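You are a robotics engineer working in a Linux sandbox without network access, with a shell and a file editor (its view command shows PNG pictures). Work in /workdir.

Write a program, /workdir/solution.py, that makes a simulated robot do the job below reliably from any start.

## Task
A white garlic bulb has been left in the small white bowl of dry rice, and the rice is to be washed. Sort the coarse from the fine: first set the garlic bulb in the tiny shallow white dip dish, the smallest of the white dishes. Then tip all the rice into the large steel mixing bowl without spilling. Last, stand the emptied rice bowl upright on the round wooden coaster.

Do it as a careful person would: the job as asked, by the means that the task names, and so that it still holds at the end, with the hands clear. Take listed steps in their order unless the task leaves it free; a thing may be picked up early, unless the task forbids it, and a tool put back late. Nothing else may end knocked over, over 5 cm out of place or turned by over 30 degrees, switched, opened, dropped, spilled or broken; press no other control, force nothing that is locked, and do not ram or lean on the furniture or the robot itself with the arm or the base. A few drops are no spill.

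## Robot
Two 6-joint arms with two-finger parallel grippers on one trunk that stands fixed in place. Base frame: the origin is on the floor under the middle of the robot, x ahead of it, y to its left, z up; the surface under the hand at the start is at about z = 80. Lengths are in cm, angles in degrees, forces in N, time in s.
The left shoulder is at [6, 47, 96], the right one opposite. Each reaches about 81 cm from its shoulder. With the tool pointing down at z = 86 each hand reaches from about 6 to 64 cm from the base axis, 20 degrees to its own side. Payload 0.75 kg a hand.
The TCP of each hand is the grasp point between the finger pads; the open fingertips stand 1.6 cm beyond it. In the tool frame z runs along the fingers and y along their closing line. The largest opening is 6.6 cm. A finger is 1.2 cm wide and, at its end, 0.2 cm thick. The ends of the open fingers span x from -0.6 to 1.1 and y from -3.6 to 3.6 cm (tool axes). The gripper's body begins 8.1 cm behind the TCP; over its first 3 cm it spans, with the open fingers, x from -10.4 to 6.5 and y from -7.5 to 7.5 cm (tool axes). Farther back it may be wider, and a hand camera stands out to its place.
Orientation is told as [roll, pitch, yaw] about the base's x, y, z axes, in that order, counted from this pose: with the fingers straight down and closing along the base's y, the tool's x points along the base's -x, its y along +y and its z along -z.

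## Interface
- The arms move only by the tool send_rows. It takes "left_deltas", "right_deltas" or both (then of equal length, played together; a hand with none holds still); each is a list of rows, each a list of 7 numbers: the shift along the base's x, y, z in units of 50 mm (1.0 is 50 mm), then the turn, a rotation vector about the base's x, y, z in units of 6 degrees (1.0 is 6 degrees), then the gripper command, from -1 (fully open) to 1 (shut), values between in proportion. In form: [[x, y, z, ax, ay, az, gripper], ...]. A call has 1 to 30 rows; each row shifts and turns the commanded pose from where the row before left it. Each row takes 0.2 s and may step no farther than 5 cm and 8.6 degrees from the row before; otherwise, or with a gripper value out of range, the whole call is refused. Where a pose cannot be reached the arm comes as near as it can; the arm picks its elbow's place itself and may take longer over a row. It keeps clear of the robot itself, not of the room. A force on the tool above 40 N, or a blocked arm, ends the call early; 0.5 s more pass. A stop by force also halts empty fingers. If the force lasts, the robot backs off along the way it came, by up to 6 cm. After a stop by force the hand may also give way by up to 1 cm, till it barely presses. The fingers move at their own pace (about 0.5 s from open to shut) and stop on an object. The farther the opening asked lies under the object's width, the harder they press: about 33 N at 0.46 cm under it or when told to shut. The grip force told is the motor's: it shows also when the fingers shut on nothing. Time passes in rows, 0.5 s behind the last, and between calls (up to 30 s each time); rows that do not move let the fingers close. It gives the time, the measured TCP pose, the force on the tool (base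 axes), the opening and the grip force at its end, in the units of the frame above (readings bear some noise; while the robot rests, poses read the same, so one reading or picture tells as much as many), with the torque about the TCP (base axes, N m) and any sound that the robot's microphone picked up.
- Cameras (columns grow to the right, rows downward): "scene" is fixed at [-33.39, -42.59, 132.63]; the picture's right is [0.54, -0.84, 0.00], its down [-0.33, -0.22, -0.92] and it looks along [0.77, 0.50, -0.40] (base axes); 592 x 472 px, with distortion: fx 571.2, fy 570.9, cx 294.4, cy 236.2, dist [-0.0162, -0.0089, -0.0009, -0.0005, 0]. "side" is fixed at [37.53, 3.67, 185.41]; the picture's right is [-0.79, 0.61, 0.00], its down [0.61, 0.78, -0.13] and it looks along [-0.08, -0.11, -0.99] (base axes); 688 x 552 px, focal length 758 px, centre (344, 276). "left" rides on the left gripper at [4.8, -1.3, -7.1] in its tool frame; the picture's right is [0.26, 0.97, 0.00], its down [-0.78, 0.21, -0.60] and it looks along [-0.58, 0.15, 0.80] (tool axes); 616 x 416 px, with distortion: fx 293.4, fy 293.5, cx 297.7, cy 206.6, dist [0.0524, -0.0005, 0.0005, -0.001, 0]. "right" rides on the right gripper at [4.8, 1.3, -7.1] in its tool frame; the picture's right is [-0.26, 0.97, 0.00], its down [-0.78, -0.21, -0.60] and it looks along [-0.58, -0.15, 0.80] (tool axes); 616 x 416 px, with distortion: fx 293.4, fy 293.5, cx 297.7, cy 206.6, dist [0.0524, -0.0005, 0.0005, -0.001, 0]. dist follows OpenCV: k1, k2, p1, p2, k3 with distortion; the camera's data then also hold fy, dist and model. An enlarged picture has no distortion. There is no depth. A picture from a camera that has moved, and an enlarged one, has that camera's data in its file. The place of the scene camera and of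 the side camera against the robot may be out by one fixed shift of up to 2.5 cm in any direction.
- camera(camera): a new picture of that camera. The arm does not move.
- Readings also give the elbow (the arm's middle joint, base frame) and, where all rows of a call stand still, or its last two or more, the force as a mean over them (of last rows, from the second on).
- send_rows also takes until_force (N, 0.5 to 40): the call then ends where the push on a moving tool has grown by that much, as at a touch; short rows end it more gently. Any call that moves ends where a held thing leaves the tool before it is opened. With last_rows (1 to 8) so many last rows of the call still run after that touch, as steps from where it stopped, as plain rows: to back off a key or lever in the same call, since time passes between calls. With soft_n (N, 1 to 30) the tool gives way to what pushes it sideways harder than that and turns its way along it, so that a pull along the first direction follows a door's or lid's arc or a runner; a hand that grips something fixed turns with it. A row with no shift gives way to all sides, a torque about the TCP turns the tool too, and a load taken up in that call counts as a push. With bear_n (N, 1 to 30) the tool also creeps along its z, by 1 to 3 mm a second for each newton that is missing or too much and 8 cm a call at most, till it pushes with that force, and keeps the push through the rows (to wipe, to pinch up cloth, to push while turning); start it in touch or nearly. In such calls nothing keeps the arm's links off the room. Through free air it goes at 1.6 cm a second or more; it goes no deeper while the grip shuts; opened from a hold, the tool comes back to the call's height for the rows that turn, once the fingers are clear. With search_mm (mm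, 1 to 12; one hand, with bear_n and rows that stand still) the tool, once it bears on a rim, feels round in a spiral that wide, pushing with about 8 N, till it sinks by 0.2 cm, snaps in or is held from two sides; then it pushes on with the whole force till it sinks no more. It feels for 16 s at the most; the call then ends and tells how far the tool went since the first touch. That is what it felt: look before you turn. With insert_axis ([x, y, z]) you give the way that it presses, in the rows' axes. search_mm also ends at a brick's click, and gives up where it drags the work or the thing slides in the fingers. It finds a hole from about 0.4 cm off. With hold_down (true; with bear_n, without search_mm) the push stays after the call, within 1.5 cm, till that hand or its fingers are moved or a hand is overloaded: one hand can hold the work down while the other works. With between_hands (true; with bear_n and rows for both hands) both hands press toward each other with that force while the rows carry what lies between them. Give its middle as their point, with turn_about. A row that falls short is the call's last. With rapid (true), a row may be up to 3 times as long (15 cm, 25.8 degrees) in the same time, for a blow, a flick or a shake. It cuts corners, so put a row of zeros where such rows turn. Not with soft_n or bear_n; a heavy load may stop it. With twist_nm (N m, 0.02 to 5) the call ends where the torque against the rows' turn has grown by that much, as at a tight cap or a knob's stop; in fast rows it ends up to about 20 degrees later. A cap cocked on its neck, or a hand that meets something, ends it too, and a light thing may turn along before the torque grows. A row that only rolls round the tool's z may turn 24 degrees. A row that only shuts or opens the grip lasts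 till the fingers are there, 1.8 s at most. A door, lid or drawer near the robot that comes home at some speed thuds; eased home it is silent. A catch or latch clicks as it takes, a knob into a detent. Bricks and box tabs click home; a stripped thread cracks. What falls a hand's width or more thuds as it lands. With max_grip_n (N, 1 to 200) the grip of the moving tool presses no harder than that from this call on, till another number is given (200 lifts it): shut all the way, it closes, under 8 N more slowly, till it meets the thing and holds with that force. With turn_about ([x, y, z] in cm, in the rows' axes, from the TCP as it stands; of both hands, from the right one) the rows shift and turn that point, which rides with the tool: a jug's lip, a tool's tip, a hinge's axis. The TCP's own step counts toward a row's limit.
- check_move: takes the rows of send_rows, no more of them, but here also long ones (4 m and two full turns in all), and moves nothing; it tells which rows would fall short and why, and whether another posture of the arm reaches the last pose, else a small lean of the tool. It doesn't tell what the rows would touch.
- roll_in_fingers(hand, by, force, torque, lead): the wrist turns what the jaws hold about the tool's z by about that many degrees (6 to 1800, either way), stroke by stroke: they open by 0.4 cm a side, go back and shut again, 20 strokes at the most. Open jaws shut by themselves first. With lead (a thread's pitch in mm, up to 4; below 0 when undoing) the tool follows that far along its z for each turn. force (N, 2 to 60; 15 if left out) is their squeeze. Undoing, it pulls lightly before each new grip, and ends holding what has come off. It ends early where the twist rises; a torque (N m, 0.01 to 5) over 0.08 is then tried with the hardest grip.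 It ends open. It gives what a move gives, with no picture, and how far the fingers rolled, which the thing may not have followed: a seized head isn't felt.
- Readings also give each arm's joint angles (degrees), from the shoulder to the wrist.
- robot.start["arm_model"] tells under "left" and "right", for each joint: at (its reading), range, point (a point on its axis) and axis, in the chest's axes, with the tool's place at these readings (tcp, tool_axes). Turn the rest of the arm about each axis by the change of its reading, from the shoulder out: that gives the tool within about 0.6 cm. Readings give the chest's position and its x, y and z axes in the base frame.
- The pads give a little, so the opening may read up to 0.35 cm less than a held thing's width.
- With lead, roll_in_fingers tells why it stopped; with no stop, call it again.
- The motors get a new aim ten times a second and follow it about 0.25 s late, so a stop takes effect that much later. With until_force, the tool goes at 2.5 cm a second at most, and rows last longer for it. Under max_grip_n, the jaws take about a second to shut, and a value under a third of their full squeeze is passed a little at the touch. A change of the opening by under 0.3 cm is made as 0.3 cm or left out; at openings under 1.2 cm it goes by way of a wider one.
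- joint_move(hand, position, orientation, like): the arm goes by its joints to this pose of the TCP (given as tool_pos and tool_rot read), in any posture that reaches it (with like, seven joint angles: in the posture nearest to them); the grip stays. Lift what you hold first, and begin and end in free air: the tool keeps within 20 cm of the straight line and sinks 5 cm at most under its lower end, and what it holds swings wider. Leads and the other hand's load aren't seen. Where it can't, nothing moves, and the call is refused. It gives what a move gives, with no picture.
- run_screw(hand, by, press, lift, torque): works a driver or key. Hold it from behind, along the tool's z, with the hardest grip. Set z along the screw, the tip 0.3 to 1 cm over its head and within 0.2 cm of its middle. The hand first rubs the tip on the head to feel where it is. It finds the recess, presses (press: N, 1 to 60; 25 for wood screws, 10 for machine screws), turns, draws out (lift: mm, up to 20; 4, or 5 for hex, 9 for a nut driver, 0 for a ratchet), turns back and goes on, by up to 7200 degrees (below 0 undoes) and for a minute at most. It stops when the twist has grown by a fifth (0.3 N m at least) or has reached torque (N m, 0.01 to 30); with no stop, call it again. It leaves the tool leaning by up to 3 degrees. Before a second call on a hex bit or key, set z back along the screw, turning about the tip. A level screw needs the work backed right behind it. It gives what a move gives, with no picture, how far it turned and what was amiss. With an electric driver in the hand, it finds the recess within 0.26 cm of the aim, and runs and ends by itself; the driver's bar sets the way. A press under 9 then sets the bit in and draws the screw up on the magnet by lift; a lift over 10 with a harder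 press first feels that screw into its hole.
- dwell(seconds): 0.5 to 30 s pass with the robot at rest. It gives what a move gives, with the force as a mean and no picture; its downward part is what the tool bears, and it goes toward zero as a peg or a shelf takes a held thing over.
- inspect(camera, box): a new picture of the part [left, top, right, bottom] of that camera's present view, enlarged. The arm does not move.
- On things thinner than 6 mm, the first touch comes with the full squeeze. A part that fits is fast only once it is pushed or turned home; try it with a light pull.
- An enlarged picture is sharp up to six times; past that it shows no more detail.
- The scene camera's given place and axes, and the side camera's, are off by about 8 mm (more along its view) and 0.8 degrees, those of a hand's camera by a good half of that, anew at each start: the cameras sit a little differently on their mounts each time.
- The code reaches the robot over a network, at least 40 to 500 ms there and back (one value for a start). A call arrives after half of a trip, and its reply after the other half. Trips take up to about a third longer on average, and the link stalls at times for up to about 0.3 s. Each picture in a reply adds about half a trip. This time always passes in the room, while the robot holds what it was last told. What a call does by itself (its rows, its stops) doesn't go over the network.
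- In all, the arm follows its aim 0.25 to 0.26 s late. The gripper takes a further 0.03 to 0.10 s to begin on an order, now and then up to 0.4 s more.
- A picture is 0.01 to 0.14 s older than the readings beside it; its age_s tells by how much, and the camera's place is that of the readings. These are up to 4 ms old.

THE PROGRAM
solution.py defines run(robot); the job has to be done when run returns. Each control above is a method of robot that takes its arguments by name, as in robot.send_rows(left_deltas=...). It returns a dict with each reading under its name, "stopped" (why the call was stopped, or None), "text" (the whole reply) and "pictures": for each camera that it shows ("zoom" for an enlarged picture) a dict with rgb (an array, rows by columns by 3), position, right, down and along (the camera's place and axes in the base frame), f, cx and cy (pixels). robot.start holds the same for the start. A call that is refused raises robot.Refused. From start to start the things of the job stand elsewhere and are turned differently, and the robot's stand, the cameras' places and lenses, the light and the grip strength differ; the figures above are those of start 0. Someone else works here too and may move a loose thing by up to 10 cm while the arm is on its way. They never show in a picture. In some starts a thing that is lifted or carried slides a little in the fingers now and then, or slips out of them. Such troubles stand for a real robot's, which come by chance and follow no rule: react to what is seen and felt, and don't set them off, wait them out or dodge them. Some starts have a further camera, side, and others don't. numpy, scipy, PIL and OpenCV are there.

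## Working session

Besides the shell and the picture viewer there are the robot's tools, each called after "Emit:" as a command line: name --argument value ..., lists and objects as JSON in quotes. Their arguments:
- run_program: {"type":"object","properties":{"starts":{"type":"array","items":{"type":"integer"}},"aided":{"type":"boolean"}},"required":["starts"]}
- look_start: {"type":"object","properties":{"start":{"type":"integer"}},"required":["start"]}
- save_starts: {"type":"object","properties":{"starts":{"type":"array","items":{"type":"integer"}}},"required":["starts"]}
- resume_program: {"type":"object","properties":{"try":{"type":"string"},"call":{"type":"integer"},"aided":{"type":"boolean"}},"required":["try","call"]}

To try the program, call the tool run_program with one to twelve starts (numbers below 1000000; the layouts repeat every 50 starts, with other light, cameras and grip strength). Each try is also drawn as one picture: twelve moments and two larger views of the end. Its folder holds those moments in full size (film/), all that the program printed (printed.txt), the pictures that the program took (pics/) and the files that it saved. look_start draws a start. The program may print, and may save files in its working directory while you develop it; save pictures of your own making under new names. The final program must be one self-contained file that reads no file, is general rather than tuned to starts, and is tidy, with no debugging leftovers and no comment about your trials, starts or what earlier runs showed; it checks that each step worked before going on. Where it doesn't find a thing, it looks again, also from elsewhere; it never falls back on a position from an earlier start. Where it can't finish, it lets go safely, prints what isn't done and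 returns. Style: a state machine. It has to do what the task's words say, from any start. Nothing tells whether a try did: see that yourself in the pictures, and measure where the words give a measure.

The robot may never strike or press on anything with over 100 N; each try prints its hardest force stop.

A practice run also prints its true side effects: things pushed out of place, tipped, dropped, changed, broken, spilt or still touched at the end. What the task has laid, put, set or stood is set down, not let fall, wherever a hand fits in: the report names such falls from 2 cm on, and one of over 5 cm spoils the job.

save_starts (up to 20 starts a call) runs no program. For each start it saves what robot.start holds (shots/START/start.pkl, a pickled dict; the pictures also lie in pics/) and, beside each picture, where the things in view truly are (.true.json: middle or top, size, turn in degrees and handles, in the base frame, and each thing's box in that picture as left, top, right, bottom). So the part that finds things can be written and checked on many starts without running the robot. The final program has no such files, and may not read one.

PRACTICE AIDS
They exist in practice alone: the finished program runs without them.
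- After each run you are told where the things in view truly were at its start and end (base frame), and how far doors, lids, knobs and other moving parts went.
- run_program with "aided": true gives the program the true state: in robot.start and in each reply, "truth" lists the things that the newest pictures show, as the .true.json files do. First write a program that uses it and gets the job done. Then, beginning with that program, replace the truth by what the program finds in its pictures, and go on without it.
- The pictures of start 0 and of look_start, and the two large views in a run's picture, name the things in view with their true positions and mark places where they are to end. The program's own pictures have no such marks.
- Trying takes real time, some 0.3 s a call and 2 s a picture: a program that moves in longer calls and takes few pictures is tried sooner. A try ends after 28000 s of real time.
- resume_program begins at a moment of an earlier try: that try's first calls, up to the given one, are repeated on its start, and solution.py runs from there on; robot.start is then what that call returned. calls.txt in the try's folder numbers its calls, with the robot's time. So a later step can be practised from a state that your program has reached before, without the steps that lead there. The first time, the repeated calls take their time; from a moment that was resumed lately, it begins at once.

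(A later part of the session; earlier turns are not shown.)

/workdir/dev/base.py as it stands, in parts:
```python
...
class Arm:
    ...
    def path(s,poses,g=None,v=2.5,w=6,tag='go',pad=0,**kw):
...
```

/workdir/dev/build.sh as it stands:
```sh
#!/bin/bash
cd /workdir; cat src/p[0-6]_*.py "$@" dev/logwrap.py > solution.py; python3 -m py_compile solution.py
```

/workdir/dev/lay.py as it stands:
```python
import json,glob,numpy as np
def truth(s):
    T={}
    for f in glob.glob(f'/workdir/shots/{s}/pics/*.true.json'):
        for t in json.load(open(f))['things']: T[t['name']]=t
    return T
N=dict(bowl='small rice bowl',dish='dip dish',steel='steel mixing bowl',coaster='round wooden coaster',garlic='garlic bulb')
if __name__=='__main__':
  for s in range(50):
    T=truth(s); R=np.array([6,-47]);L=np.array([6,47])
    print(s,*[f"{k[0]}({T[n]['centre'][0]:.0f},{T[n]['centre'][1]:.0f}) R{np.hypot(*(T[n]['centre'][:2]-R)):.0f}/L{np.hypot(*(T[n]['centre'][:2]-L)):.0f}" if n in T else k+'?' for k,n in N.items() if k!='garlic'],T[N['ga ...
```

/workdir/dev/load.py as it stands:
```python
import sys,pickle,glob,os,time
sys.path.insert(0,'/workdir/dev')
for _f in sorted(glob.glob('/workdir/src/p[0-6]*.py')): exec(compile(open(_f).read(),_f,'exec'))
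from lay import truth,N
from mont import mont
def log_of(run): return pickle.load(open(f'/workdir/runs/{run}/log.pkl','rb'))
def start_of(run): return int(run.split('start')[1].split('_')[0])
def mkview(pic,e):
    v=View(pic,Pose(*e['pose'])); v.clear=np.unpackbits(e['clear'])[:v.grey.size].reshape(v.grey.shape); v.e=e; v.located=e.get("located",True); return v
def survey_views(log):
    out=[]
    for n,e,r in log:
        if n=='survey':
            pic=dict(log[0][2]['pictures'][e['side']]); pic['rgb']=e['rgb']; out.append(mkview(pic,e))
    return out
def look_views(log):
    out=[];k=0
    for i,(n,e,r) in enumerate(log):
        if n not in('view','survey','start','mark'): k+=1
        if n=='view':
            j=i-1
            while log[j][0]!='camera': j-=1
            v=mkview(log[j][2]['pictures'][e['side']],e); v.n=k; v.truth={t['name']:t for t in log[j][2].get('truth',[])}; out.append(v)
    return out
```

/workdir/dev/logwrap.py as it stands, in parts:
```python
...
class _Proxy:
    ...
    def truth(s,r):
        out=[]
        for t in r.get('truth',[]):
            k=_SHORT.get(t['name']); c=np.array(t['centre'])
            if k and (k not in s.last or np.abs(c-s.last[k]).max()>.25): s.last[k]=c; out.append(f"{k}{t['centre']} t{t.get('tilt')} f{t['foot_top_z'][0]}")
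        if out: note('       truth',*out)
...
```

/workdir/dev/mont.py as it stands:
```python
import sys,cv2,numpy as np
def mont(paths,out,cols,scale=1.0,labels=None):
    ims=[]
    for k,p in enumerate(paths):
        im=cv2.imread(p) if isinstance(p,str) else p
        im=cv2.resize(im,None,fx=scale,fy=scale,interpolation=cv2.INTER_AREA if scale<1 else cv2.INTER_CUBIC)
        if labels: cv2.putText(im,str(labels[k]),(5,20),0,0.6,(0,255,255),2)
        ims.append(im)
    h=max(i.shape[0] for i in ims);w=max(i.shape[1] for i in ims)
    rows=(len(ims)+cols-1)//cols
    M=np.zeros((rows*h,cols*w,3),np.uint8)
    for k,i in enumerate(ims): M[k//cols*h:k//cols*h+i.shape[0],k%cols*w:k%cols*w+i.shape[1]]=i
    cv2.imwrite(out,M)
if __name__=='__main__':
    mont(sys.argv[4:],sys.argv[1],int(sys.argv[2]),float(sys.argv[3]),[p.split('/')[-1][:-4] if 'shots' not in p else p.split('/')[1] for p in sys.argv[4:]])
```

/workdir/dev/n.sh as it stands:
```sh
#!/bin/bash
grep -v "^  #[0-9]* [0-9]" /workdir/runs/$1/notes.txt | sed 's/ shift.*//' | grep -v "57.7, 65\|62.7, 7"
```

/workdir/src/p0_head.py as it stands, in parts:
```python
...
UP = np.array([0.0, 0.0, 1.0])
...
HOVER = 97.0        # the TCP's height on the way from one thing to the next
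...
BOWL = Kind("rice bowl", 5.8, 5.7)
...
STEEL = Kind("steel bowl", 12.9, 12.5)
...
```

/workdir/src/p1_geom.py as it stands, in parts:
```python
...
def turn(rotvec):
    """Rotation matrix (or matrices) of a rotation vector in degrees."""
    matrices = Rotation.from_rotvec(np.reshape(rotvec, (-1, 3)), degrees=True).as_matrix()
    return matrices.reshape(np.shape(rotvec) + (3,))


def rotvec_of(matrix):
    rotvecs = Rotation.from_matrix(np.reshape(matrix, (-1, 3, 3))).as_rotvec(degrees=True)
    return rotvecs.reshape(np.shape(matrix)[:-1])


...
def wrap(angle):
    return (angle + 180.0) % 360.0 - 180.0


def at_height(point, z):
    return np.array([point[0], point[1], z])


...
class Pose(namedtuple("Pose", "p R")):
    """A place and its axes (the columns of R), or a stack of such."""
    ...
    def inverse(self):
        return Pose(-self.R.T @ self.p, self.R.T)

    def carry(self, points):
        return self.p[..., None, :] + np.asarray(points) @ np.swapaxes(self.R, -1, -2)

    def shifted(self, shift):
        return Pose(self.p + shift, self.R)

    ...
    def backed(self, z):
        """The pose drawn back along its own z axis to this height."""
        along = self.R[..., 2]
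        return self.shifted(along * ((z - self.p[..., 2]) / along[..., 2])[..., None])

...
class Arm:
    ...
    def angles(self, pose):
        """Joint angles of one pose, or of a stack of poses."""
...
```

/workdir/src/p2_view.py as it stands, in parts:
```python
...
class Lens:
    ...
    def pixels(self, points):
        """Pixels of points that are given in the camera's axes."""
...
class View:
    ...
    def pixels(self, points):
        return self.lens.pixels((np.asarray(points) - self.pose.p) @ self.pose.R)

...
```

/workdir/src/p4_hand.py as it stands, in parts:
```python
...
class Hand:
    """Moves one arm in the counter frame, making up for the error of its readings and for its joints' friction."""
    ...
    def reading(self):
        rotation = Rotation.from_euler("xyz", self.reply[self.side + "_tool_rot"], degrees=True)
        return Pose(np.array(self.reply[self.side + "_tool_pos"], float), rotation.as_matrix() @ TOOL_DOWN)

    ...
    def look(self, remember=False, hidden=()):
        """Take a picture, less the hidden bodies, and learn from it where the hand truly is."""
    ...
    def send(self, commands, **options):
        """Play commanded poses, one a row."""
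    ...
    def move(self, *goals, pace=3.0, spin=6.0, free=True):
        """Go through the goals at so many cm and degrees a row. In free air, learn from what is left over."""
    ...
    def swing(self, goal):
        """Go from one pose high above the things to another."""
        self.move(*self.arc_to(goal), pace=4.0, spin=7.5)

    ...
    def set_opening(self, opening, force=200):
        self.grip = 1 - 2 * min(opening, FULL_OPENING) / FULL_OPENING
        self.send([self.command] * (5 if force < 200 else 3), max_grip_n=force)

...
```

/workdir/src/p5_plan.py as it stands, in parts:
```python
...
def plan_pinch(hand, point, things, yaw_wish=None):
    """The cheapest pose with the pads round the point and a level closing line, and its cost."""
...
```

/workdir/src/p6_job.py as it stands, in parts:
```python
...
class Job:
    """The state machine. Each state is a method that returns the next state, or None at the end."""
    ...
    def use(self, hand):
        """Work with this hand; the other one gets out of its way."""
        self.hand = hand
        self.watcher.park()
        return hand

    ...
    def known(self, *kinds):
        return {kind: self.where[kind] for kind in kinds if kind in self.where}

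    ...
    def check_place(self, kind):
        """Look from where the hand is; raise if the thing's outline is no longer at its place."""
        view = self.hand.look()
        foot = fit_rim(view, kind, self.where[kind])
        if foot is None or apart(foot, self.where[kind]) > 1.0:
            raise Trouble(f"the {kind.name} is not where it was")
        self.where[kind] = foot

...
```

View /workdir/runs/010_start2/film.png

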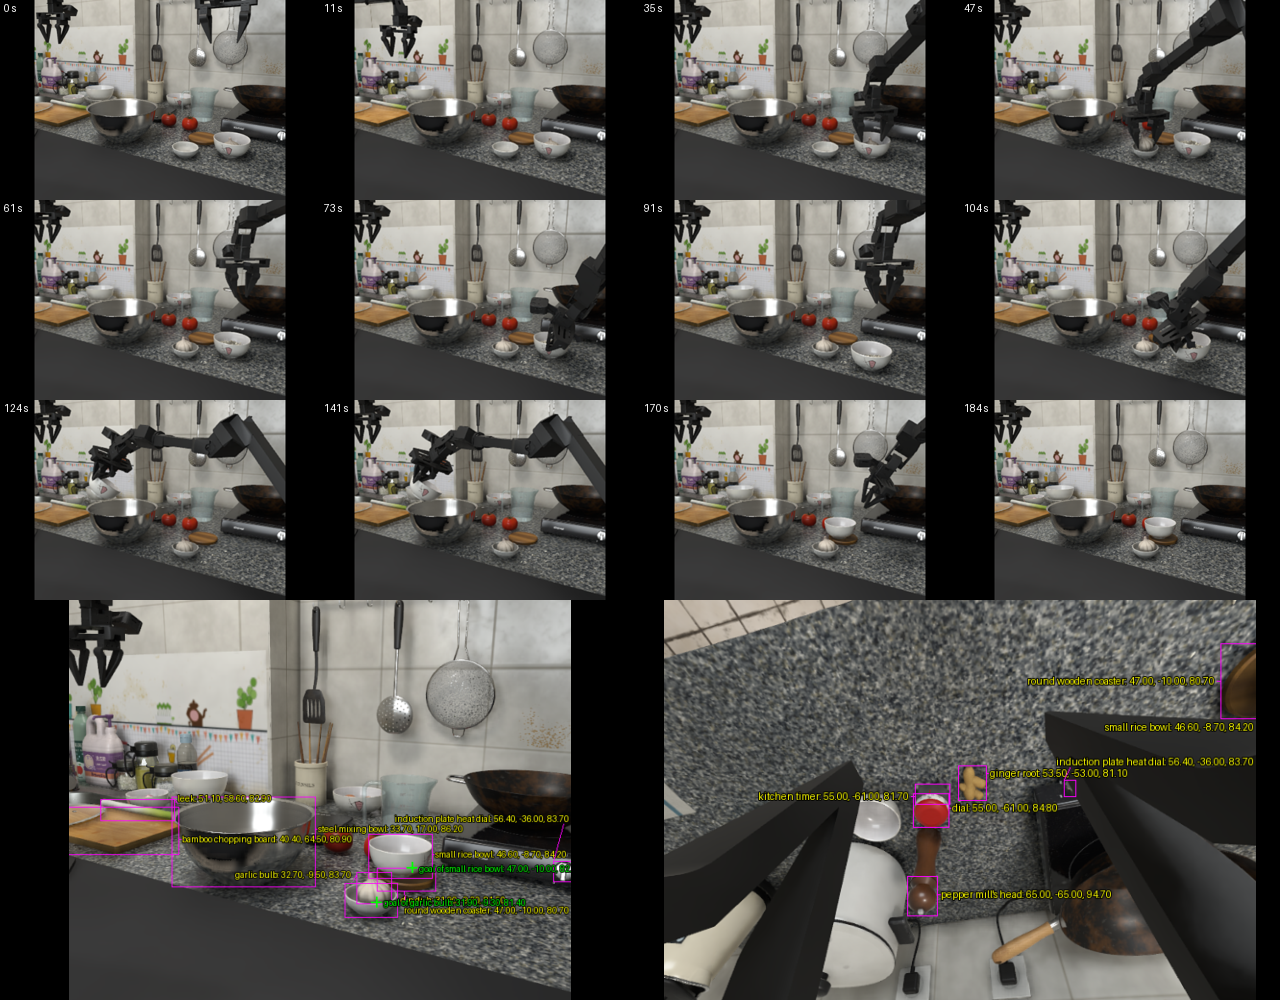

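```bash
cd /workdir && cat > dev/t_inhand.py <<'E'
from load import *
for run in sys.argv[1:]:
    log=log_of(run); grip=None; state=None; k=0
    marks=[(i,e) for i,(n,e,r) in enumerate(log) if n=='mark']
    for i,(n,e,r) in enumerate(log):
        if n=='mark': state=e['state']
        if n=='view' and e['located']:
            j=i-1
            while log[j][0]!='camera': j-=1
            rep=log[j][2]; w=rep[e['side']+'_width']
            if not 0.05<w<1.2: continue
            nxt=[m for ii,m in marks if ii>i][0]; grip=Pose(*nxt['grip'])
            T=[t for t in rep.get('truth',[]) if t['name']=='small rice bowl' and t['centre'][1]<50]
            if not T: continue
            t=T[0]; tool=Pose(*e['tool']); model=tool@grip.inverse()
            d=model.inverse().carry([t['centre']])[0]-[0,0,2.85]
            print(run,state,e['side'][0],'w',w,'lean',round(np.degrees(np.arcsin(grip.R[1,2]))),'centre-model',d.round(2),'tilt',t.get('tilt'),'model tilt',(model.R.T@UP)[:2].__mul__(57.3).round(1),'tool err',rotvec_of(tool.R@np.eye(3)@tool.R.T).round(0)[0])
print(t)
E
python3 dev/t_inhand.py 009_start0 009_start1 009_start45 010_start1 010_start2 010_start9 010_start45; for s in 1 2 9 45; do echo $s; dev/n.sh 010_start$s | sed -n '/STATE take_garlic/,/STATE take_bowl/p' | cut -c1-100; done
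```

```text
1
STATE take_garlic
  #20 look r True tool [ 40.7  -21.43  97.18]
  #22 look r True tool [ 40.32 -21.43  88.56]
     check_place rice bowl [ 40.22 -21.53  80.  ]
       truth g[39.9, -22.3, 83.3] t1 f80.7
       truth g[39.9, -22.0, 90.2] t1 f87.6
STATE put_garlic
       truth g[31.9, -8.6, 90.3] t0 f87.7
  #28 look r True tool [32.56 -7.88 90.41]
     check_place dip dish [32.28 -7.91 80.  ]
       truth g[31.7, -8.5, 84.9] t1 f82.3
       truth g[32.4, -8.3, 84.6] t1 f82.0
       truth g[31.8, -8.7, 83.7] t1 f81.2
     set_down False [-0.13 -0.1   0.05]
       truth g[32.7, -7.2, 84.5] t17 f81.2
       truth g[32.8, -8.0, 83.5] t6 f80.6
STATE review
  #38 look r True tool [ 30.64  -9.93 100.85]
     sight dip dish [32.29 -7.89 80.  ]
     sight garlic bulb [33.  -7.8 80. ]
  #40 look r True tool [ 38.4  -22.69 101.37]
     sight rice bowl [ 40.24 -21.52  80.  ]
     rice_area 30.86
STATE take_bowl
2
STATE take_garlic
  #20 look r True tool [ 40.18 -21.72  96.86]
  #22 look r True tool [ 40.08 -21.65  88.62]
     check_place rice bowl [ 39.88 -21.88  80.  ]
       truth g[40.2, -21.6, 83.8] t5 f81.0
       truth g[40.6, -21.6, 90.9] t6 f88.1
STATE put_garlic
       truth g[32.4, -8.6, 90.3] t7 f87.3
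  #28 look r True tool [32.15 -8.92 90.14]
     check_place dip dish [31.92 -9.22 80.  ]
       truth g[32.3, -8.6, 85.6] t7 f82.6
       truth g[32.5, -8.8, 84.5] t7 f81.5
       truth g[32.4, -8.7, 84.2] t7 f81.2
       truth g[32.4, -8.6, 83.9] t7 f80.9
     set_down False [0.01 0.01 0.02]
       truth g[32.1, -8.8, 83.4] t0 f80.8
       truth g[32.1, -9.0, 83.7] t3 f81.0
       truth g[32.1, -8.9, 83.4] t3 f80.7
STATE review
  #38 look r True tool [ 30.49 -11.07 101.15]
     sight dip dish [31.89 -9.23 80.  ]
     sight garlic bulb [32.  -8.7 80. ]
       truth g[32.1, -8.9, 83.7] t3 f81.0
  #40 look r True tool [ 38.07 -23.48 101.25]
     sight rice bowl [ 39.9  -21.86  80.  ]
     rice_area 32.15
STATE take_bowl
9
STATE take_garlic
  #20 look r True tool [ 45.26 -17.27  96.93]
  #22 look r True tool [ 44.98 -17.22  88.54]
     check_place rice bowl [ 45.03 -17.4   80.  ]
       truth g[45.4, -16.9, 83.8] t4 f81.0
       truth g[45.5, -16.8, 90.5] t4 f87.7
STATE put_garlic
       truth g[36.3, -2.7, 90.6] t4 f87.8
  #28 look r True tool [36.42 -2.93 90.42]
     check_place dip dish [36.39 -3.28 80.  ]
       truth g[36.6, -2.9, 85.6] t4 f82.9
       truth g[36.6, -3.0, 84.4] t4 f81.6
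       truth g[36.8, -2.8, 84.0] t4 f81.2
     set_down False [0.15 0.04 0.12]
       truth g[36.7, -3.0, 83.5] t4 f80.7
STATE review
  #38 look r True tool [ 34.87  -5.28 101.46]
     sight dip dish [36.39 -3.28 80.  ]
     sight garlic bulb [36.8 -3.2 80. ]
  #40 look r True tool [ 43.32 -19.4  101.13]
     sight rice bowl [ 45.04 -17.41  80.  ]
     rice_area 32.17
STATE take_bowl
45
STATE take_garlic
  #27 look r True tool [44.51 -6.97 95.34]
  #29 look r True tool [44.89 -6.15 88.18]
     check_place rice bowl [45.21 -6.71 80.  ]
       truth g[44.6, -6.6, 83.9] t4 f81.0
       truth g[44.3, -7.1, 90.1] t4 f87.3
STATE put_garlic
       truth g[34.9, 10.6, 90.5] t20 f86.8
  #35 look r True tool [35.44 11.62 90.6 ]
     check_place dip dish [35.27 11.69 80.  ]
       truth g[34.7, 10.7, 85.3] t20 f81.6
       truth g[34.7, 10.7, 84.5] t20 f80.7
       truth g[34.7, 10.7, 84.0] t20 f80.3
       truth g[34.6, 10.7, 83.7] t20 f80.0
     set_down False [-0.08  0.03  0.05]
       truth g[35.0, 11.5, 83.5] t3 f80.8
STATE review
  #46 look l True tool [ 33.51  13.52 100.13]
     sight dip dish [35.17 11.65 80.  ]
     sight garlic bulb [35.2 11.8 80. ]
  #48 look l True tool [ 36.88   4.36 100.69]
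     sight rice bowl [45.12 -6.7  80.  ]
     rice_area 27.03
STATE take_bowlTraceback (most recent call last):
  File "/workdir/dev/t_inhand.py", line 10, in <module>
    rep=log[j][2]; w=rep[e['side']+'_width']
                     ~~~^^^^^^^^^^^^^^^^^^^^
KeyError: 'right_width'
```

```bash
cd /workdir && sed -i "s/rep=log\[j\]\[2\]; w=rep\[e\['side'\]+'_width'\]/rep=log[j][2]; w=[x[2] for x in log[:j] if x[0] in ('send_rows','start')][-1][e['side']+'_width']/" dev/t_inhand.py && python3 dev/t_inhand.py 009_start0 009_start1 009_start45 010_start1 010_start2 010_start9 010_start45;  sed -n '/STATE take_garlic/,/STATE review/p' runs/010_start1/notes.txt | cut -c1-170
```

```text
009_start0 take_bowl r w 0.34 lean 25 centre-model [0.16 0.94 0.26] tilt 9 model tilt [-1.  -1.5] tool err 0.0
009_start0 stand_bowl r w 0.22 lean 25 centre-model [ 0.25  0.44 -0.73] tilt 5 model tilt [-0.   1.4] tool err 0.0
009_start0 stand_bowl r w 0.22 lean 25 centre-model [ 0.21  0.55 -0.7 ] tilt 6 model tilt [-0.   0.3] tool err 0.0
009_start1 take_bowl r w 0.57 lean -45 centre-model [ 0.42 -0.39  0.32] tilt 4 model tilt [ 1.6 -2. ] tool err 0.0
009_start45 take_bowl l w 0.28 lean 25 centre-model [0.58 0.67 0.29] tilt 4 model tilt [0.2 0.4] tool err 0.0
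010_start1 take_bowl r w 0.3 lean -35 centre-model [-0.01 -0.2   0.73] tilt 7 model tilt [0.8 0.6] tool err 0.0
010_start1 stand_bowl r w 0.27 lean -35 centre-model [ 0.1  -0.44  0.37] tilt 7 model tilt [ 0.2 -0.3] tool err 0.0
010_start1 stand_bowl r w 0.27 lean -35 centre-model [-0.08 -0.61  0.49] tilt 7 model tilt [ 0.4 -0. ] tool err 0.0
010_start2 take_bowl r w 0.38 lean -25 centre-model [-0.09 -0.63  0.76] tilt 8 model tilt [-0.7 -0.3] tool err 0.0
010_start2 stand_bowl r w 0.3 lean -25 centre-model [-0.08 -0.67  0.77] tilt 10 model tilt [-1.  -1.3] tool err 0.0
010_start2 stand_bowl r w 0.3 lean -25 centre-model [-0.2  -0.66  0.74] tilt 9 model tilt [-0.3 -0.4] tool err 0.0
010_start9 take_bowl r w 0.48 lean -45 centre-model [ 0.16 -1.18  0.45] tilt 7 model tilt [-0. -1.] tool err 0.0
010_start9 stand_bowl r w 0.46 lean -45 centre-model [ 0.19 -1.    0.48] tilt 7 model tilt [0.4 0.6] tool err 0.0
010_start9 stand_bowl r w 0.46 lean -45 centre-model [ 0.23 -1.07  0.57] tilt 7 model tilt [0.3 0.6] tool err 0.0
010_start45 take_bowl l w 0.29 lean 25 centre-model [0.38 0.98 0.85] tilt 8 model tilt [ 0.1 -0.3] tool err 0.0
010_start45 stand_bowl l w 0.28 lean 25 centre-model [0.4  0.94 0.84] tilt 8 model tilt [ 0.2 -1.1] tool err 0.0
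010_start45 stand_bowl l w 0.28 lean 25 centre-model [0.37 0.84 0.7 ] tilt 8 model tilt [-0.3  0.1] tool err 0.0
{'name': 'small rice bowl', 'centre': [52.3, 4.5, 91.9], 'size': [11.6, 11.6, 5.7], 'yaw': -72.0, 'tilt': 8, 'foot_top_z': [88.0, 95.8]}
STATE take_garlic
  #19 30.80 r 2 [40.66, -21.86, 96.94] [-3.0, 0.4, 38.8] F [-11.6, -8.7, -1.9] w 6.60 0.00 
  #20 look r True tool [ 40.7  -21.43  97.18] shift [0.04 0.43 0.24] tilt [2.48 1.8  0.64]
  #21 33.00 r 6 [40.2, -21.88, 88.26] [-2.9, 0.3, 39.3] F [2.0, -0.1, 5.6] w 6.60 0.10 
  #22 look r True tool [ 40.32 -21.43  88.56] shift [0.12 0.45 0.3 ] tilt [ 2.22  1.61 -0.04]
     check_place rice bowl [ 40.22 -21.53  80.  ]
  #23 34.80 r 4 [40.39, -21.72, 85.68] [-2.8, 0.1, 40.3] F [0.9, 1.6, 5.2] w 6.60 0.10 
  #24 36.10 r 4 [40.51, -21.67, 83.55] [-2.7, 0.3, 40.1] F [0.6, 2.3, 8.7] w 6.57 0.00 
  #25 38.60 r 5 [40.42, -21.78, 83.21] [-2.7, 0.3, 39.9] F [2.9, 2.7, 5.6] w 5.43 14.20 
       truth g[39.9, -22.3, 83.3] t1 f80.7
  #26 41.00 r 9 [40.46, -21.6, 90.19] [-2.6, 0.2, 39.8] F [2.6, 0.5, -10.1] w 5.43 13.80 
       truth g[39.9, -22.0, 90.2] t1 f87.6
STATE put_garlic
  #27 43.90 r 11 [32.51, -8.16, 90.16] [-3.0, -0.5, 30.1] F [-8.2, -14.7, -1.3] w 5.43 13.40 
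       truth g[31.9, -8.6, 90.3] t0 f87.7
  #28 look r True tool [32.56 -7.88 90.41] shift [0.05 0.28 0.25] tilt [1.73 2.21 0.3 ]
     check_place dip dish [32.28 -7.91 80.  ]
  #29 45.90 r 5 [32.34, -8.07, 84.78] [-2.6, -0.9, 29.6] F [3.4, 1.9, 4.7] w 5.43 13.40 
       truth g[31.7, -8.5, 84.9] t1 f82.3
  #30 46.90 r 2 [32.93, -7.82, 84.53] [-2.7, -1.6, 29.9] F [-7.9, -12.3, 2.4] w 5.43 13.10 
       truth g[32.4, -8.3, 84.6] t1 f82.0
  #31 48.10 r 3 [32.39, -8.28, 83.61] [-2.5, -0.9, 29.4] F [2.0, 0.8, 5.6] w 5.43 13.50 
       truth g[31.8, -8.7, 83.7] t1 f81.2
  #32 49.00 r 2 [32.48, -8.08, 83.45] [-2.3, -1.2, 29.8] F [-8.4, -13.3, 2.9] w 5.43 13.90 
     set_down False [-0.13 -0.1   0.05]
  #33 50.50 r 3 [32.58, -7.88, 83.43] [-2.4, -1.4, 30.0] F [-6.7, -10.8, 1.6] w 6.03 0.00 
       truth g[32.7, -7.2, 84.5] t17 f81.2
  #34 51.80 r 4 [32.35, -7.91, 86.32] [-2.2, -1.0, 29.9] F [0.9, 2.4, -9.4] w 6.03 0.10 
       truth g[32.8, -8.0, 83.5] t6 f80.6
  #35 53.80 r 6 [32.62, -7.9, 96.84] [-2.7, -1.6, 30.1] F [-1.0, 1.7, -8.5] w 6.03 0.10 
  #36 55.20 r 3 [32.65, -7.88, 97.05] [-2.6, -1.8, 30.1] F [6.0, 12.4, -1.6] w 6.60 0.10 
STATE review
```

```bash
cd /workdir && cat > dev/t_gt.py <<'E'
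from load import *
for run in sys.argv[1:]:
    log=log_of(run); out=[]; seen=False; t0=0
    for n,e,r in log:
        if n=='mark' and e['state']=='put_garlic': seen=True
        if r and seen:
            t0=r.get('time_s',t0)
            T={t['name']:t for t in r.get('truth',[])}
            if 'garlic bulb' in T and 'dip dish' in T and n=='send_rows':
                g=T['garlic bulb']; d=np.array(g['centre'])-[*T['dip dish']['centre'][:2],80]
                s=f"({d[0]:.1f},{d[1]:.1f},{d[2]:.1f})t{g['tilt']}y{g['yaw']:.0f}"
                if not out or out[-1][1]!=s: out.append((t0,s))
    print(run,' '.join(f"{t:.0f}s{s}" for t,s in out))
E
python3 dev/t_gt.py 010_start1 010_start2 010_start9 010_start45 009_start0 009_start1; python3 - <<'E'
import sys; sys.path.insert(0,'/workdir/dev')
from load import *
ims=[];lab=[]
for run,ns in (('010_start1',[28,38]),('010_start2',[28,38,55,101]),('010_start9',[28,38]),('010_start45',[35,46])):
    V=look_views(log_of(run)); print([v.n for v in V])
    for v in V:
        if v.n in ns:
            g=v.truth.get('garlic bulb'); 
            if g is None: continue
            u,w=v.pixels(np.array(g['centre'])+[0,0,-.5]); r=130 if g['centre'][2]>86 else 80
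            im=cv2.getRectSubPix(v.rgb.astype(np.uint8),(2*r,2*r),(float(u),float(w)))
            ims.append(cv2.resize(im,(360,360),interpolation=cv2.INTER_CUBIC)[...,::-1].copy()); lab.append(f"{run[9:]} {v.n}")
mont(ims,'/tmp/m.png',5,1,lab)
E
```

```text
010_start1 44s(-0.2,-0.3,10.3)t0y-101 46s(-0.4,-0.2,4.9)t1y-101 47s(0.3,0.0,4.6)t1y-101 48s(-0.3,-0.4,3.7)t1y-102 49s(-0.2,-0.2,3.6)t1y-101 50s(0.6,1.0,4.5)t17y110 52s(0.7,0.3,3.5)t6y113 74s(0.7,0.3,3.5)t7y113
010_start2 44s(0.5,0.7,10.3)t7y-85 46s(0.4,0.7,5.6)t7y-84 47s(0.6,0.5,4.5)t7y-84 48s(0.5,0.6,4.2)t7y-84 49s(0.5,0.7,3.9)t7y-84 50s(0.2,0.5,3.4)t0y-85 52s(0.2,0.3,3.7)t3y-85 54s(0.2,0.4,3.7)t3y-85 55s(0.2,0.4,3.4)t3y-85 58s(0.2,0.4,3.5)t3y-86 60s(0.2,0.4,3.6)t3y-86 65s(0.2,0.4,3.4)t2y-86 67s(0.2,0.4,3.6)t3y-86 70s(0.2,0.4,3.4)t2y-86 74s(0.2,0.5,3.4)t1y-86 76s(0.2,0.4,3.5)t3y-86 79s(0.2,0.5,3.4)t1y-86 86s(0.2,0.4,3.7)t3y-87 88s(0.2,0.4,3.5)t2y-87 91s(0.2,0.3,3.7)t2y-87 93s(0.2,0.3,3.5)t2y-87 95s(0.2,0.3,3.6)t2y-87 98s(0.2,0.4,3.4)t1y-87 100s(0.2,0.2,3.5)t2y-87 102s(0.2,0.2,3.6)t2y-87 104s(0.2,0.3,3.5)t1y-87 107s(0.2,0.3,3.4)t2y-86 131s(0.3,0.1,3.6)t3y-86 135s(0.4,0.0,3.7)t4y-86 141s(0.4,0.1,3.5)t5y-85 146s(0.5,0.0,3.5)t5y-85 148s(0.6,0.0,3.5)t5y-86 152s(0.8,-0.2,3.7)t1y-87 156s(0.6,-0.1,3.5)t7y-89 158s(0.8,-0.2,3.7)t1y-89 160s(0.8,-0.2,3.7)t1y-90 161s(0.6,-0.1,3.5)t6y-90 162s(0.8,-0.2,3.7)t1y-90 163s(0.7,-0.1,3.6)t5y-90 164s(0.6,-0.1,3.5)t7y-90 165s(0.8,-0.2,3.7)t2y-90 180s(0.8,-0.2,3.7)t3y-90
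010_start9 45s(-0.1,0.3,10.6)t4y-99 47s(0.2,0.1,5.6)t4y-99 48s(0.2,0.0,4.4)t4y-99 49s(0.3,0.1,4.2)t4y-99 50s(0.4,0.2,4.0)t4y-99 52s(0.3,0.0,3.5)t4y-101 53s(0.3,0.0,3.5)t5y-101 117s(0.3,0.0,3.5)t4y-101 148s(0.3,0.0,3.4)t4y-101
010_start45 67s(-0.1,-0.8,10.5)t20y-77 69s(-0.3,-0.7,5.3)t20y-77 70s(-0.3,-0.7,4.5)t20y-77 71s(-0.3,-0.7,4.0)t20y-77 72s(-0.4,-0.7,3.7)t20y-77 73s(0.1,0.1,3.5)t3y-80 75s(0.0,0.0,3.4)t4y-80 157s(0.0,0.0,3.4)t4y-79 163s(0.0,0.0,3.7)t4y-79 165s(-0.1,0.0,3.4)t4y-79 168s(-0.1,0.1,3.4)t4y-79 176s(-0.1,0.1,3.4)t4y-80
009_start0 44s(0.7,0.1,10.3)t23y-94 50s(0.7,0.3,10.4)t23y-94 56s(0.4,0.4,13.4)t23y-93 57s(0.5,0.4,10.4)t21y-94 59s(0.4,0.3,10.3)t21y-94 61s(0.4,0.3,10.2)t21y-94 64s(0.4,0.2,10.2)t21y-94 65s(0.5,0.2,13.5)t21y-93 67s(0.3,0.6,10.4)t21y-94 68s(0.2,0.6,10.2)t21y-94 73s(0.2,0.6,10.1)t21y-94 75s(0.1,0.6,13.5)t21y-93 76s(0.7,0.3,10.3)t22y-94 78s(0.7,0.2,10.1)t22y-94 83s(0.7,0.2,10.0)t22y-94 85s(0.4,1.0,5.9)t21y-94 86s(0.5,1.0,5.1)t21y-94 86s(0.5,0.9,4.5)t22y-95 87s(0.5,0.9,4.3)t22y-95 88s(0.6,1.0,3.9)t22y-94 89s(0.5,0.9,3.8)t21y-94 91s(-0.1,-0.7,3.6)t79y-8 92s(0.0,-0.8,3.6)t78y-10 94s(-0.1,0.7,3.5)t4y-58 194s(-0.1,0.7,3.5)t3y-58 199s(-0.1,0.7,3.4)t3y-58
009_start1 43s(0.2,-0.1,10.5)t7y-99 44s(0.0,0.0,5.8)t7y-100 46s(0.5,0.3,5.1)t7y-100 46s(0.1,-0.1,4.3)t7y-100 47s(0.3,0.1,4.2)t7y-100 48s(0.4,0.2,4.0)t6y-100 49s(0.2,0.0,3.5)t7y-100 51s(0.2,-0.1,3.6)t3y-102 52s(0.1,-0.1,3.5)t3y-103 108s(0.1,-0.1,3.5)t3y-102 130s(0.1,0.0,3.5)t3y-102 204s(0.1,0.0,3.5)t4y-102
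[16, 18, 20, 22, 28, 38, 40, 43, 45, 52, 56, 64, 66, 68, 83, 85]
[16, 18, 20, 22, 28, 38, 40, 43, 45, 55, 57, 60, 62, 69, 73, 81, 83, 85, 101, 103]
[16, 18, 20, 22, 28, 38, 40, 43, 45, 52, 56, 64, 66, 68, 84, 86]
[17, 19, 22, 24, 27, 29, 35, 46, 48, 51, 53, 60, 64, 72, 74, 76, 90, 92]
```

View /tmp/m.png

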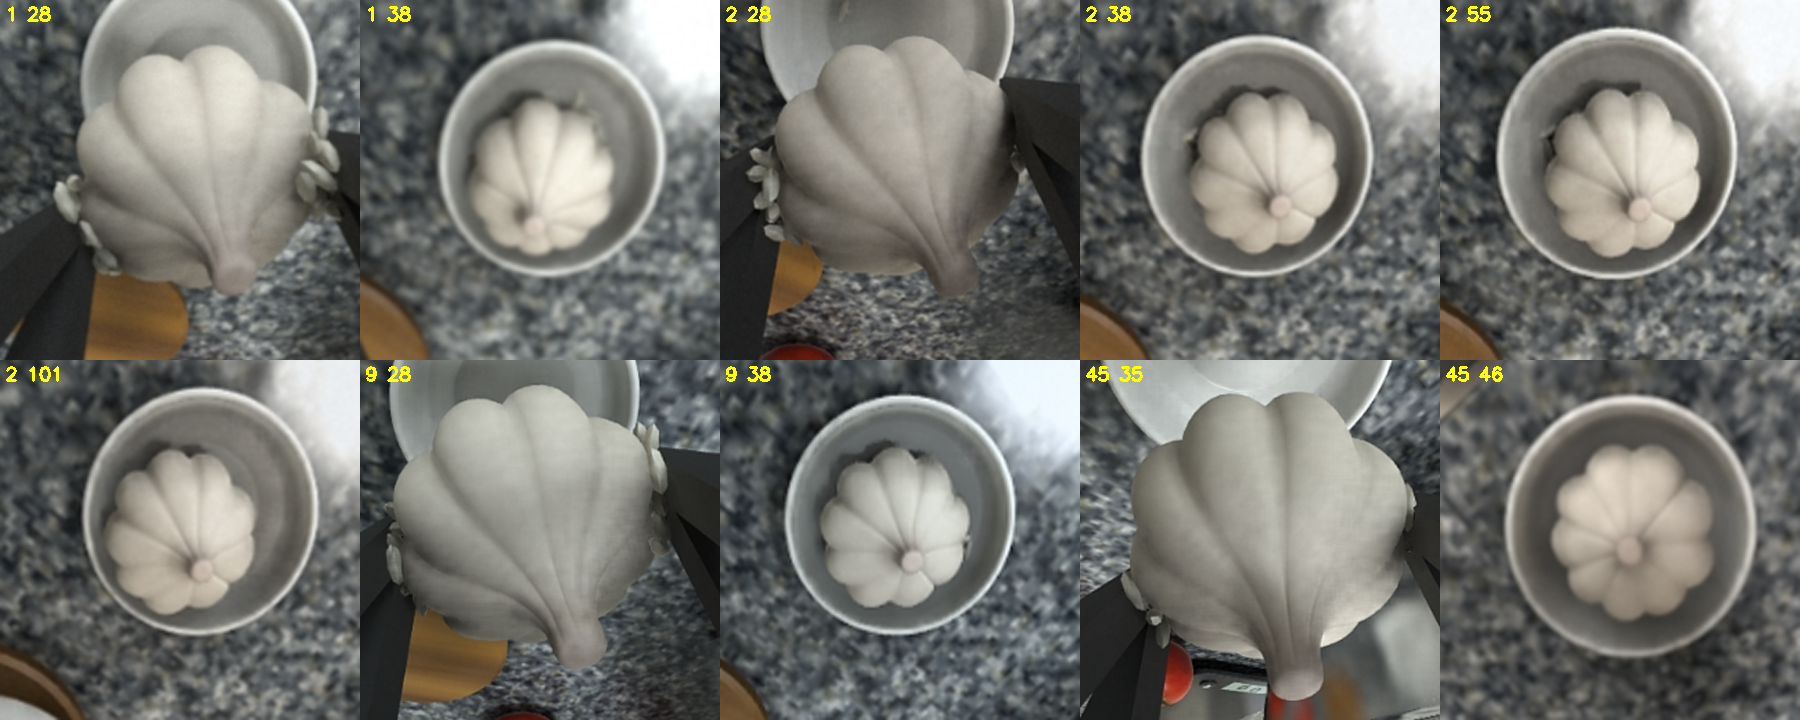

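```bash
cd /workdir && python3 - <<'E'
import sys; sys.path.insert(0,'/workdir/dev')
from lay import *
for s in (0,1,2,7): print(truth(s)['garlic bulb'], truth(s)['dip dish'])
E
cat > dev/x6.py <<'E'

def _tg(self):
    hand=self.use(self.hands[0]); g=self.where[BOWL]
    cost,pose=plan_pinch(hand,at_height(g,86.0),self.known(STEEL))
    hand.swing(pose.backed(HOVER)); hand.look(); hand.move(pose.backed(89),pace=1.5); self.check_place(BOWL)
    pose=pose.shifted((self.where[BOWL]-g)*[1,1,0])
    def tr():
        t=[t for t in hand.reply['truth'] if t['name']=='garlic bulb']; return (t[0]['centre'],t[0]['tilt']) if t else None
    for tip in (85.3,84.9,84.5,84.1,83.7,83.3,82.9):
        p=pose.shifted(UP*(tip+1.6-pose.p[2]))
        hand.move(p,pace=0.6); hand.move(p)
        hand.set_opening(0.0,force=8); hand.send([hand.command]*3)
        w=hand.opening; z=hand.pose.p[2]-1.6; a=tr(); hand.look()
        print('tip',round(z,2),'off',(hand.pose.p-p.p).round(2),'w',w,a)
        hand.set_opening(6.6)
    self.to_do=[]
    return None
Job.take_garlic=_tg
E
dev/build.sh dev/x6.py
```

```text
{'name': 'garlic bulb', 'centre': [40.0, -27.0, 83.3], 'size': [5.6, 5.6, 5.1], 'yaw': -90.0, 'tilt': 0, 'foot_top_z': [80.7, 85.8]} {'name': 'dip dish', 'centre': [29.6, -12.3, 81.5], 'size': [8.5, 8.3, 3.0], 'yaw': -157.0, 'tilt': 0, 'foot_top_z': [80.0, 83.0]}
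{'name': 'garlic bulb', 'centre': [40.0, -22.0, 83.3], 'size': [5.6, 5.6, 5.1], 'yaw': -90.0, 'tilt': 0, 'foot_top_z': [80.7, 85.8]} {'name': 'dip dish', 'centre': [32.1, -8.3, 81.5], 'size': [8.5, 8.3, 3.0], 'yaw': 70.0, 'tilt': 0, 'foot_top_z': [80.0, 83.0]}
{'name': 'garlic bulb', 'centre': [40.0, -22.0, 83.3], 'size': [5.6, 5.6, 5.1], 'yaw': -90.0, 'tilt': 0, 'foot_top_z': [80.7, 85.8]} {'name': 'dip dish', 'centre': [31.9, -9.3, 81.5], 'size': [8.5, 8.3, 3.0], 'yaw': -169.0, 'tilt': 0, 'foot_top_z': [80.0, 83.0]}
{'name': 'garlic bulb', 'centre': [45.0, -22.0, 83.3], 'size': [5.6, 5.6, 5.1], 'yaw': -90.0, 'tilt': 0, 'foot_top_z': [80.7, 85.8]} {'name': 'dip dish', 'centre': [36.3, -6.1, 81.5], 'size': [8.5, 8.3, 3.0], 'yaw': 18.0, 'tilt': 0, 'foot_top_z': [80.0, 83.0]}
```

Emit:
run_program --starts '[1]' --aided true

```text
start 1: the program ran to its end; ended at 210 s after 148 calls; force stops 0; side effects: none; picture: runs/011_start1/film.png
truly, at the start (base frame, cm): garlic bulb middle [40.0, -22.0, 83.3], turned -90.0 degrees; dip dish middle [32.1, -8.3, 81.5], turned 70.0 degrees; small rice bowl middle [40.0, -22.0, 82.8], turned -90.0 degrees; steel mixing bowl middle [38.0, 16.0, 86.2], turned -90.0 degrees; round wooden coaster middle [47.0, -10.0, 80.7], turned -90.0 degrees; scrap of leek skin middle [24.0, 62.3, 80.1], turned -85.0 degrees; leek middle [51.1, 58.6, 82.9], turned -90.0 degrees; bamboo chopping board middle [40.4, 64.5, 80.9], turned -90.0 degrees
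truly, at the end (base frame, cm): garlic bulb middle [40.0, -22.1, 83.5], turned -98.0 degrees; dip dish middle [32.1, -8.3, 81.5], turned 70.0 degrees; small rice bowl middle [40.1, -22.0, 82.8], turned -90.0 degrees; steel mixing bowl middle [38.0, 16.0, 86.2], turned -90.0 degrees; round wooden coaster middle [47.0, -10.0, 80.7], turned -90.0 degrees; induction plate heat dial middle [56.4, -36.0, 83.7], turned to 210.0 degrees (shut 210.0, open 0.0); tomato middle [55.2, -1.2, 82.6]; ginger root middle [53.5, -53.0, 81.1], turned -10.0 degrees; tomato middle [55.6, 8.7, 82.6]; induction plate middle [74.0, -28.0, 83.2], turned -90.0 degrees; wok middle [76.7, -32.8, 93.1], turned -82.0 degrees; measuring jug middle [70.5, 0.5, 87.2], turned 110.0 degrees; bamboo chopping board middle [40.4, 64.5, 80.9], turned -90.0 degrees; leek middle [51.1, 58.6, 82.9], turned -90.0 degrees; kitchen scale tare button middle [57.8, 16.4, 81.9], slid to -0.0 (shut 0.0, open 0.2); top drawer middle [46.8, 17.8, 67.8], slid to 0.0 (shut 0.0, open 47.5)
truly, parts that move: induction plate heat dial turns from 210 (shut) to 0 (open) degrees: 210 at the start, 210 to 210 on the way, 210 at the end; kitchen scale tare button slides from 0 (shut) to 2 (open) mm: -0 at the start, -0 to -0 on the way, -0 at the end; top drawer slides from 0 (shut) to 475 (open) mm: 0 at the start, 0 to 0 on the way, 0 at the end
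take_garlic: the right arm fell short: stopped in row 1 (right hand): the held thing left the tool; the commanded pose is now the measured one
take_garlic: the right arm fell short: stopped in row 1 (right hand): the held thing left the tool; the commanded pose is now the measured one
tip 85.45 off [0.2  0.17 0.08] w 1.41 ([40.3, -22.3, 83.3], 3)
take_garlic: the right arm fell short: stopped in row 5 (right hand): the held thing left the tool; the commanded pose is now the measured one
tip 85.03 off [-0.15 -0.06 -0.31] w 2.28 ([40.3, -22.3, 83.4], 4)
tip 85.25 off [0.42 0.38 0.33] w 1.89 ([40.4, -22.3, 83.4], 4)
tip 84.72 off [0.34 0.31 0.24] w 2.73 ([40.3, -22.1, 83.4], 4)
take_garlic: the right arm fell short: stopped in row 4 (right hand): the held thing left the tool; the commanded pose is now the measured one
tip 85.42 off [0.37 0.18 0.12] w 1.62 ([40.4, -22.4, 83.4], 3)
tip 85.16 off [0.13 0.29 0.29] w 2.04 ([40.2, -22.2, 83.4], 4)
tip 84.82 off [0.19 0.26 0.31] w 2.67 ([40.2, -22.1, 83.4], 4)
tip 84.33 off [0.07 0.06 0.2 ] w 3.51 ([40.2, -22.1, 83.4], 3)
tip 83.28 off [-0.2  -0.46 -0.4 ] w 5.07 ([40.0, -22.1, 83.5], 7)
tip 82.97 off [-0.19 -0.1  -0.33] w 5.25 ([39.9, -22.0, 83.5], 7)
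tip 82.54 off [-0.1  -0.25 -0.36] w 5.34 ([40.0, -22.1, 83.5], 7)
Done.
```

```bash
cd /workdir && cat > dev/t_fric.py <<'E'
from load import *
class Rb: pass
def data(run,side):
    log=log_of(run); r=Rb(); r.start=log[0][2]; h=Hand(r,side,None); cmd=h.reading; out=[]; q0=h.arm.angles(cmd)
    for n,e,rep in log:
        if n=='send_rows':
            h.reply=rep
            if side+'_deltas' in e:
                qs=[h.arm.angles(cmd)]
                for row in e[side+'_deltas']:
                    cmd=Pose(cmd.p+5*np.array(row[:3]),turn(6*np.array(row[3:6]))@cmd.R); qs.append(h.arm.angles(cmd))
                q=h.arm.angles(h.reading)
                if rep['stopped'] or 'out of reach' in rep['text']: cmd=h.reading
                else: out.append(dict(qs=np.array(qs),q=q,q0=q0,ja=np.array(rep[side+'_joint angles'])[[0,1,3,4,5,6]],w=rep[side+'_width'],f=rep[side+'_finger_force'],p=h.reading.p,t=rep['time_s']))
                q0=q
    return out
if __name__=='__main__':
  np.set_printoptions(precision=2,suppress=True,linewidth=160)
  for run in sys.argv[1:]:
    for side in ('right','left'):
        D=data(run,side)
        if len(D)<25: continue
        res=[]
        for j in range(6):
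            A=[];b=[]
            for d in D:
                dq=d['q'][j]-d['q0'][j]; dc=np.diff(d['qs'][:,j])
                if abs(dq)>0.15 and (dc*np.sign(dq)>-0.02).all():
                    q=np.radians(d['q']); e=wrap(d['qs'][-1,j]-d['q'][j])
                    A.append([np.sign(dq),1,np.sin(q[1]),np.sin(q[1]+q[2])]); b.append(e)
            x,*_=np.linalg.lstsq(np.array(A),np.array(b),rcond=None); rr=np.array(A)@x-b
            res.append(f"F{x[0]:.2f}±{rr.std():.2f}")
        print(run,side,*res)
E
python3 dev/t_fric.py 009_start0 009_start1 009_start45 010_start1 010_start2 010_start9 010_start45 011_start1 008_start3 007_start7; python3 - <<'E'
import sys; sys.path.insert(0,'/workdir/dev')
from t_fric import *
np.set_printoptions(precision=2,suppress=True,linewidth=160)
D=data('011_start1','right')
for d in D[-32:]: print(d['t'],len(d['qs'])-1,'dcmd',(d['qs'][-1]-d['qs'][0])[[0,1,2,4]],'dq',(d['q']-d['q0'])[[0,1,2,4]],'e',(d['qs'][-1]-d['q'])[[0,1,2,4]],d['w'])
E
```

```text
009_start0 right F0.03±0.27 F1.14±0.26 F0.58±0.46 F0.15±0.38 F0.25±0.28 F0.06±0.46
009_start0 left F0.18±0.36 F0.85±0.30 F0.62±0.35 F0.10±0.26 F0.20±0.30 F0.13±0.27
009_start1 right F0.23±0.24 F1.00±0.31 F0.39±0.30 F0.21±0.59 F0.26±0.35 F0.06±0.65
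009_start45 left F0.38±0.51 F1.45±0.24 F0.29±1.24 F0.05±0.52 F0.32±1.18 F-0.38±0.76
010_start1 right F0.16±0.19 F1.24±0.45 F0.58±0.51 F0.11±0.70 F0.33±1.03 F0.15±0.64
010_start2 right F0.17±0.55 F0.93±0.45 F0.37±0.60 F0.05±0.88 F0.13±0.64 F0.01±0.84
010_start9 right F0.06±0.28 F1.31±0.60 F0.62±0.79 F0.20±0.53 F0.15±0.97 F-0.10±0.58
010_start45 right F0.27±0.18 F1.05±0.31 F0.55±0.45 F-0.02±0.15 F0.27±0.39 F0.17±0.18
010_start45 left F0.16±0.17 F1.37±0.33 F0.53±0.48 F0.16±0.32 F0.26±0.42 F-0.11±0.27
011_start1 right F0.17±0.20 F1.20±0.25 F0.31±0.46 F0.09±0.27 F0.15±0.26 F0.11±0.25
008_start3 right F0.02±0.29 F1.13±0.78 F0.65±0.92 F-0.15±0.96 F0.05±1.03 F-0.16±1.07
007_start7 right F0.15±0.10 F1.24±0.24 F0.51±0.28 F0.07±0.20 F0.44±0.27 F0.16±0.11
160.1 3 dcmd [0. 0. 0. 0.] dq [ 0.02 -0.04  0.05 -0.22] e [-0.3   0.58 -0.23  0.18] 1.62
161.9 3 dcmd [0. 0. 0. 0.] dq [-0.05  0.06 -0.11  0.15] e [-0.25  0.52 -0.12  0.03] 6.6
163.2 2 dcmd [-0.04  0.45  1.33 -0.26] dq [-0.07  0.1   1.12 -0.3 ] e [-0.22  0.88  0.09  0.08] 6.6
163.9 1 dcmd [ 0.43  0.19 -1.55  0.98] dq [ 0.03  0.3  -1.06  0.86] e [ 0.19  0.77 -0.4   0.19] 6.6
168.5 5 dcmd [0. 0. 0. 0.] dq [ 0.2   0.18 -0.42  0.24] e [-0.01  0.59  0.02 -0.05] 2.04
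169.7 3 dcmd [0. 0. 0. 0.] dq [ 0.02  0.01 -0.04  0.03] e [-0.03  0.58  0.06 -0.08] 2.04
171.4 3 dcmd [0. 0. 0. 0.] dq [ 0.    0.01  0.01 -0.02] e [-0.03  0.57  0.05 -0.06] 6.6
172.4 2 dcmd [-0.2   0.29  2.01 -2.18] dq [-0.02 -0.03  1.93 -2.03] e [-0.21  0.89  0.13 -0.21] 6.6
173.2 1 dcmd [-0.1   0.12 -1.67  1.2 ] dq [-0.08  0.11 -0.85  0.48] e [-0.23  0.9  -0.69  0.51] 6.6
177.4 5 dcmd [0. 0. 0. 0.] dq [-0.    0.14 -0.57  0.54] e [-0.23  0.76 -0.13 -0.03] 2.73
178.6 3 dcmd [0. 0. 0. 0.] dq [-0.01 -0.   -0.08  0.09] e [-0.22  0.76 -0.04 -0.12] 2.67
180.3 3 dcmd [0. 0. 0. 0.] dq [-0.02  0.01  0.   -0.01] e [-0.2   0.75 -0.04 -0.1 ] 6.57
181.3 2 dcmd [-0.02  0.41  1.59 -1.44] dq [-0.01  0.43  1.05 -1.01] e [-0.21  0.72  0.49 -0.54] 6.57
182.1 1 dcmd [ 0.02 -2.38  0.09 -0.25] dq [ 0.02 -0.05  0.4  -0.75] e [-0.22 -1.61  0.17 -0.04] 6.57
185.7 5 dcmd [0. 0. 0. 0.] dq [-0.01 -0.55 -0.05 -0.01] e [-0.21 -1.06  0.22 -0.03] 3.54
186.8 3 dcmd [0. 0. 0. 0.] dq [ 0.01 -0.02 -0.03  0.05] e [-0.22 -1.04  0.26 -0.08] 3.51
188.6 3 dcmd [0. 0. 0. 0.] dq [-0.   -0.09  0.12 -0.14] e [-0.22 -0.95  0.13  0.05] 6.57
189.6 2 dcmd [ 0.03  2.45 -1.2  -0.1 ] dq [-0.05  0.74 -0.6   0.07] e [-0.14  0.76 -0.46 -0.11] 6.57
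190.4 1 dcmd [ 0.08  0.17  1.56 -0.07] dq [-0.06  0.15  1.2  -0.36] e [-0.01  0.77 -0.09  0.18] 6.57
193.0 5 dcmd [0. 0. 0. 0.] dq [ 0.    0.04  0.17 -0.1 ] e [-0.01  0.73 -0.26  0.28] 5.07
194.2 3 dcmd [0. 0. 0. 0.] dq [ 0.    0.01  0.01 -0.02] e [-0.01  0.72 -0.27  0.3 ] 5.07
196.0 3 dcmd [0. 0. 0. 0.] dq [-0.    0.01  0.05 -0.06] e [-0.01  0.71 -0.32  0.36] 6.57
196.8 1 dcmd [ 0.43  0.42 -1.58 -0.4 ] dq [ 0.13  0.29 -1.13 -0.05] e [ 0.29  0.84 -0.77  0.02] 6.57
197.6 1 dcmd [-0.    0.07  1.52 -0.16] dq [ 0.19  0.19  0.51 -0.2 ] e [0.1  0.73 0.24 0.06] 6.57
200.1 5 dcmd [0. 0. 0. 0.] dq [ 0.01  0.1   0.28 -0.19] e [ 0.09  0.62 -0.04  0.24] 5.22
201.3 3 dcmd [0. 0. 0. 0.] dq [-0.01  0.    0.02 -0.02] e [ 0.1   0.62 -0.07  0.26] 5.25
203.0 3 dcmd [0. 0. 0. 0.] dq [ 0.02 -0.    0.05 -0.05] e [ 0.09  0.63 -0.12  0.31] 6.6
203.8 1 dcmd [-0.5   0.31 -0.99 -0.59] dq [-0.16  0.17 -0.54 -0.03] e [-0.26  0.76 -0.57 -0.25] 6.6
204.6 1 dcmd [-0.06  0.03  1.39 -0.31] dq [-0.18  0.01  0.57 -0.49] e [-0.14  0.79  0.26 -0.08] 6.6
207.2 5 dcmd [0. 0. 0. 0.] dq [ 0.01  0.18  0.25 -0.22] e [-0.15  0.61  0.01  0.14] 5.34
208.4 3 dcmd [0. 0. 0. 0.] dq [-0.    0.05 -0.05  0.09] e [-0.15  0.56  0.05  0.05] 5.34
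209.9 3 dcmd [0. 0. 0. 0.] dq [-0.01  0.    0.02 -0.02] e [-0.14  0.56  0.03  0.07] 6.54
```

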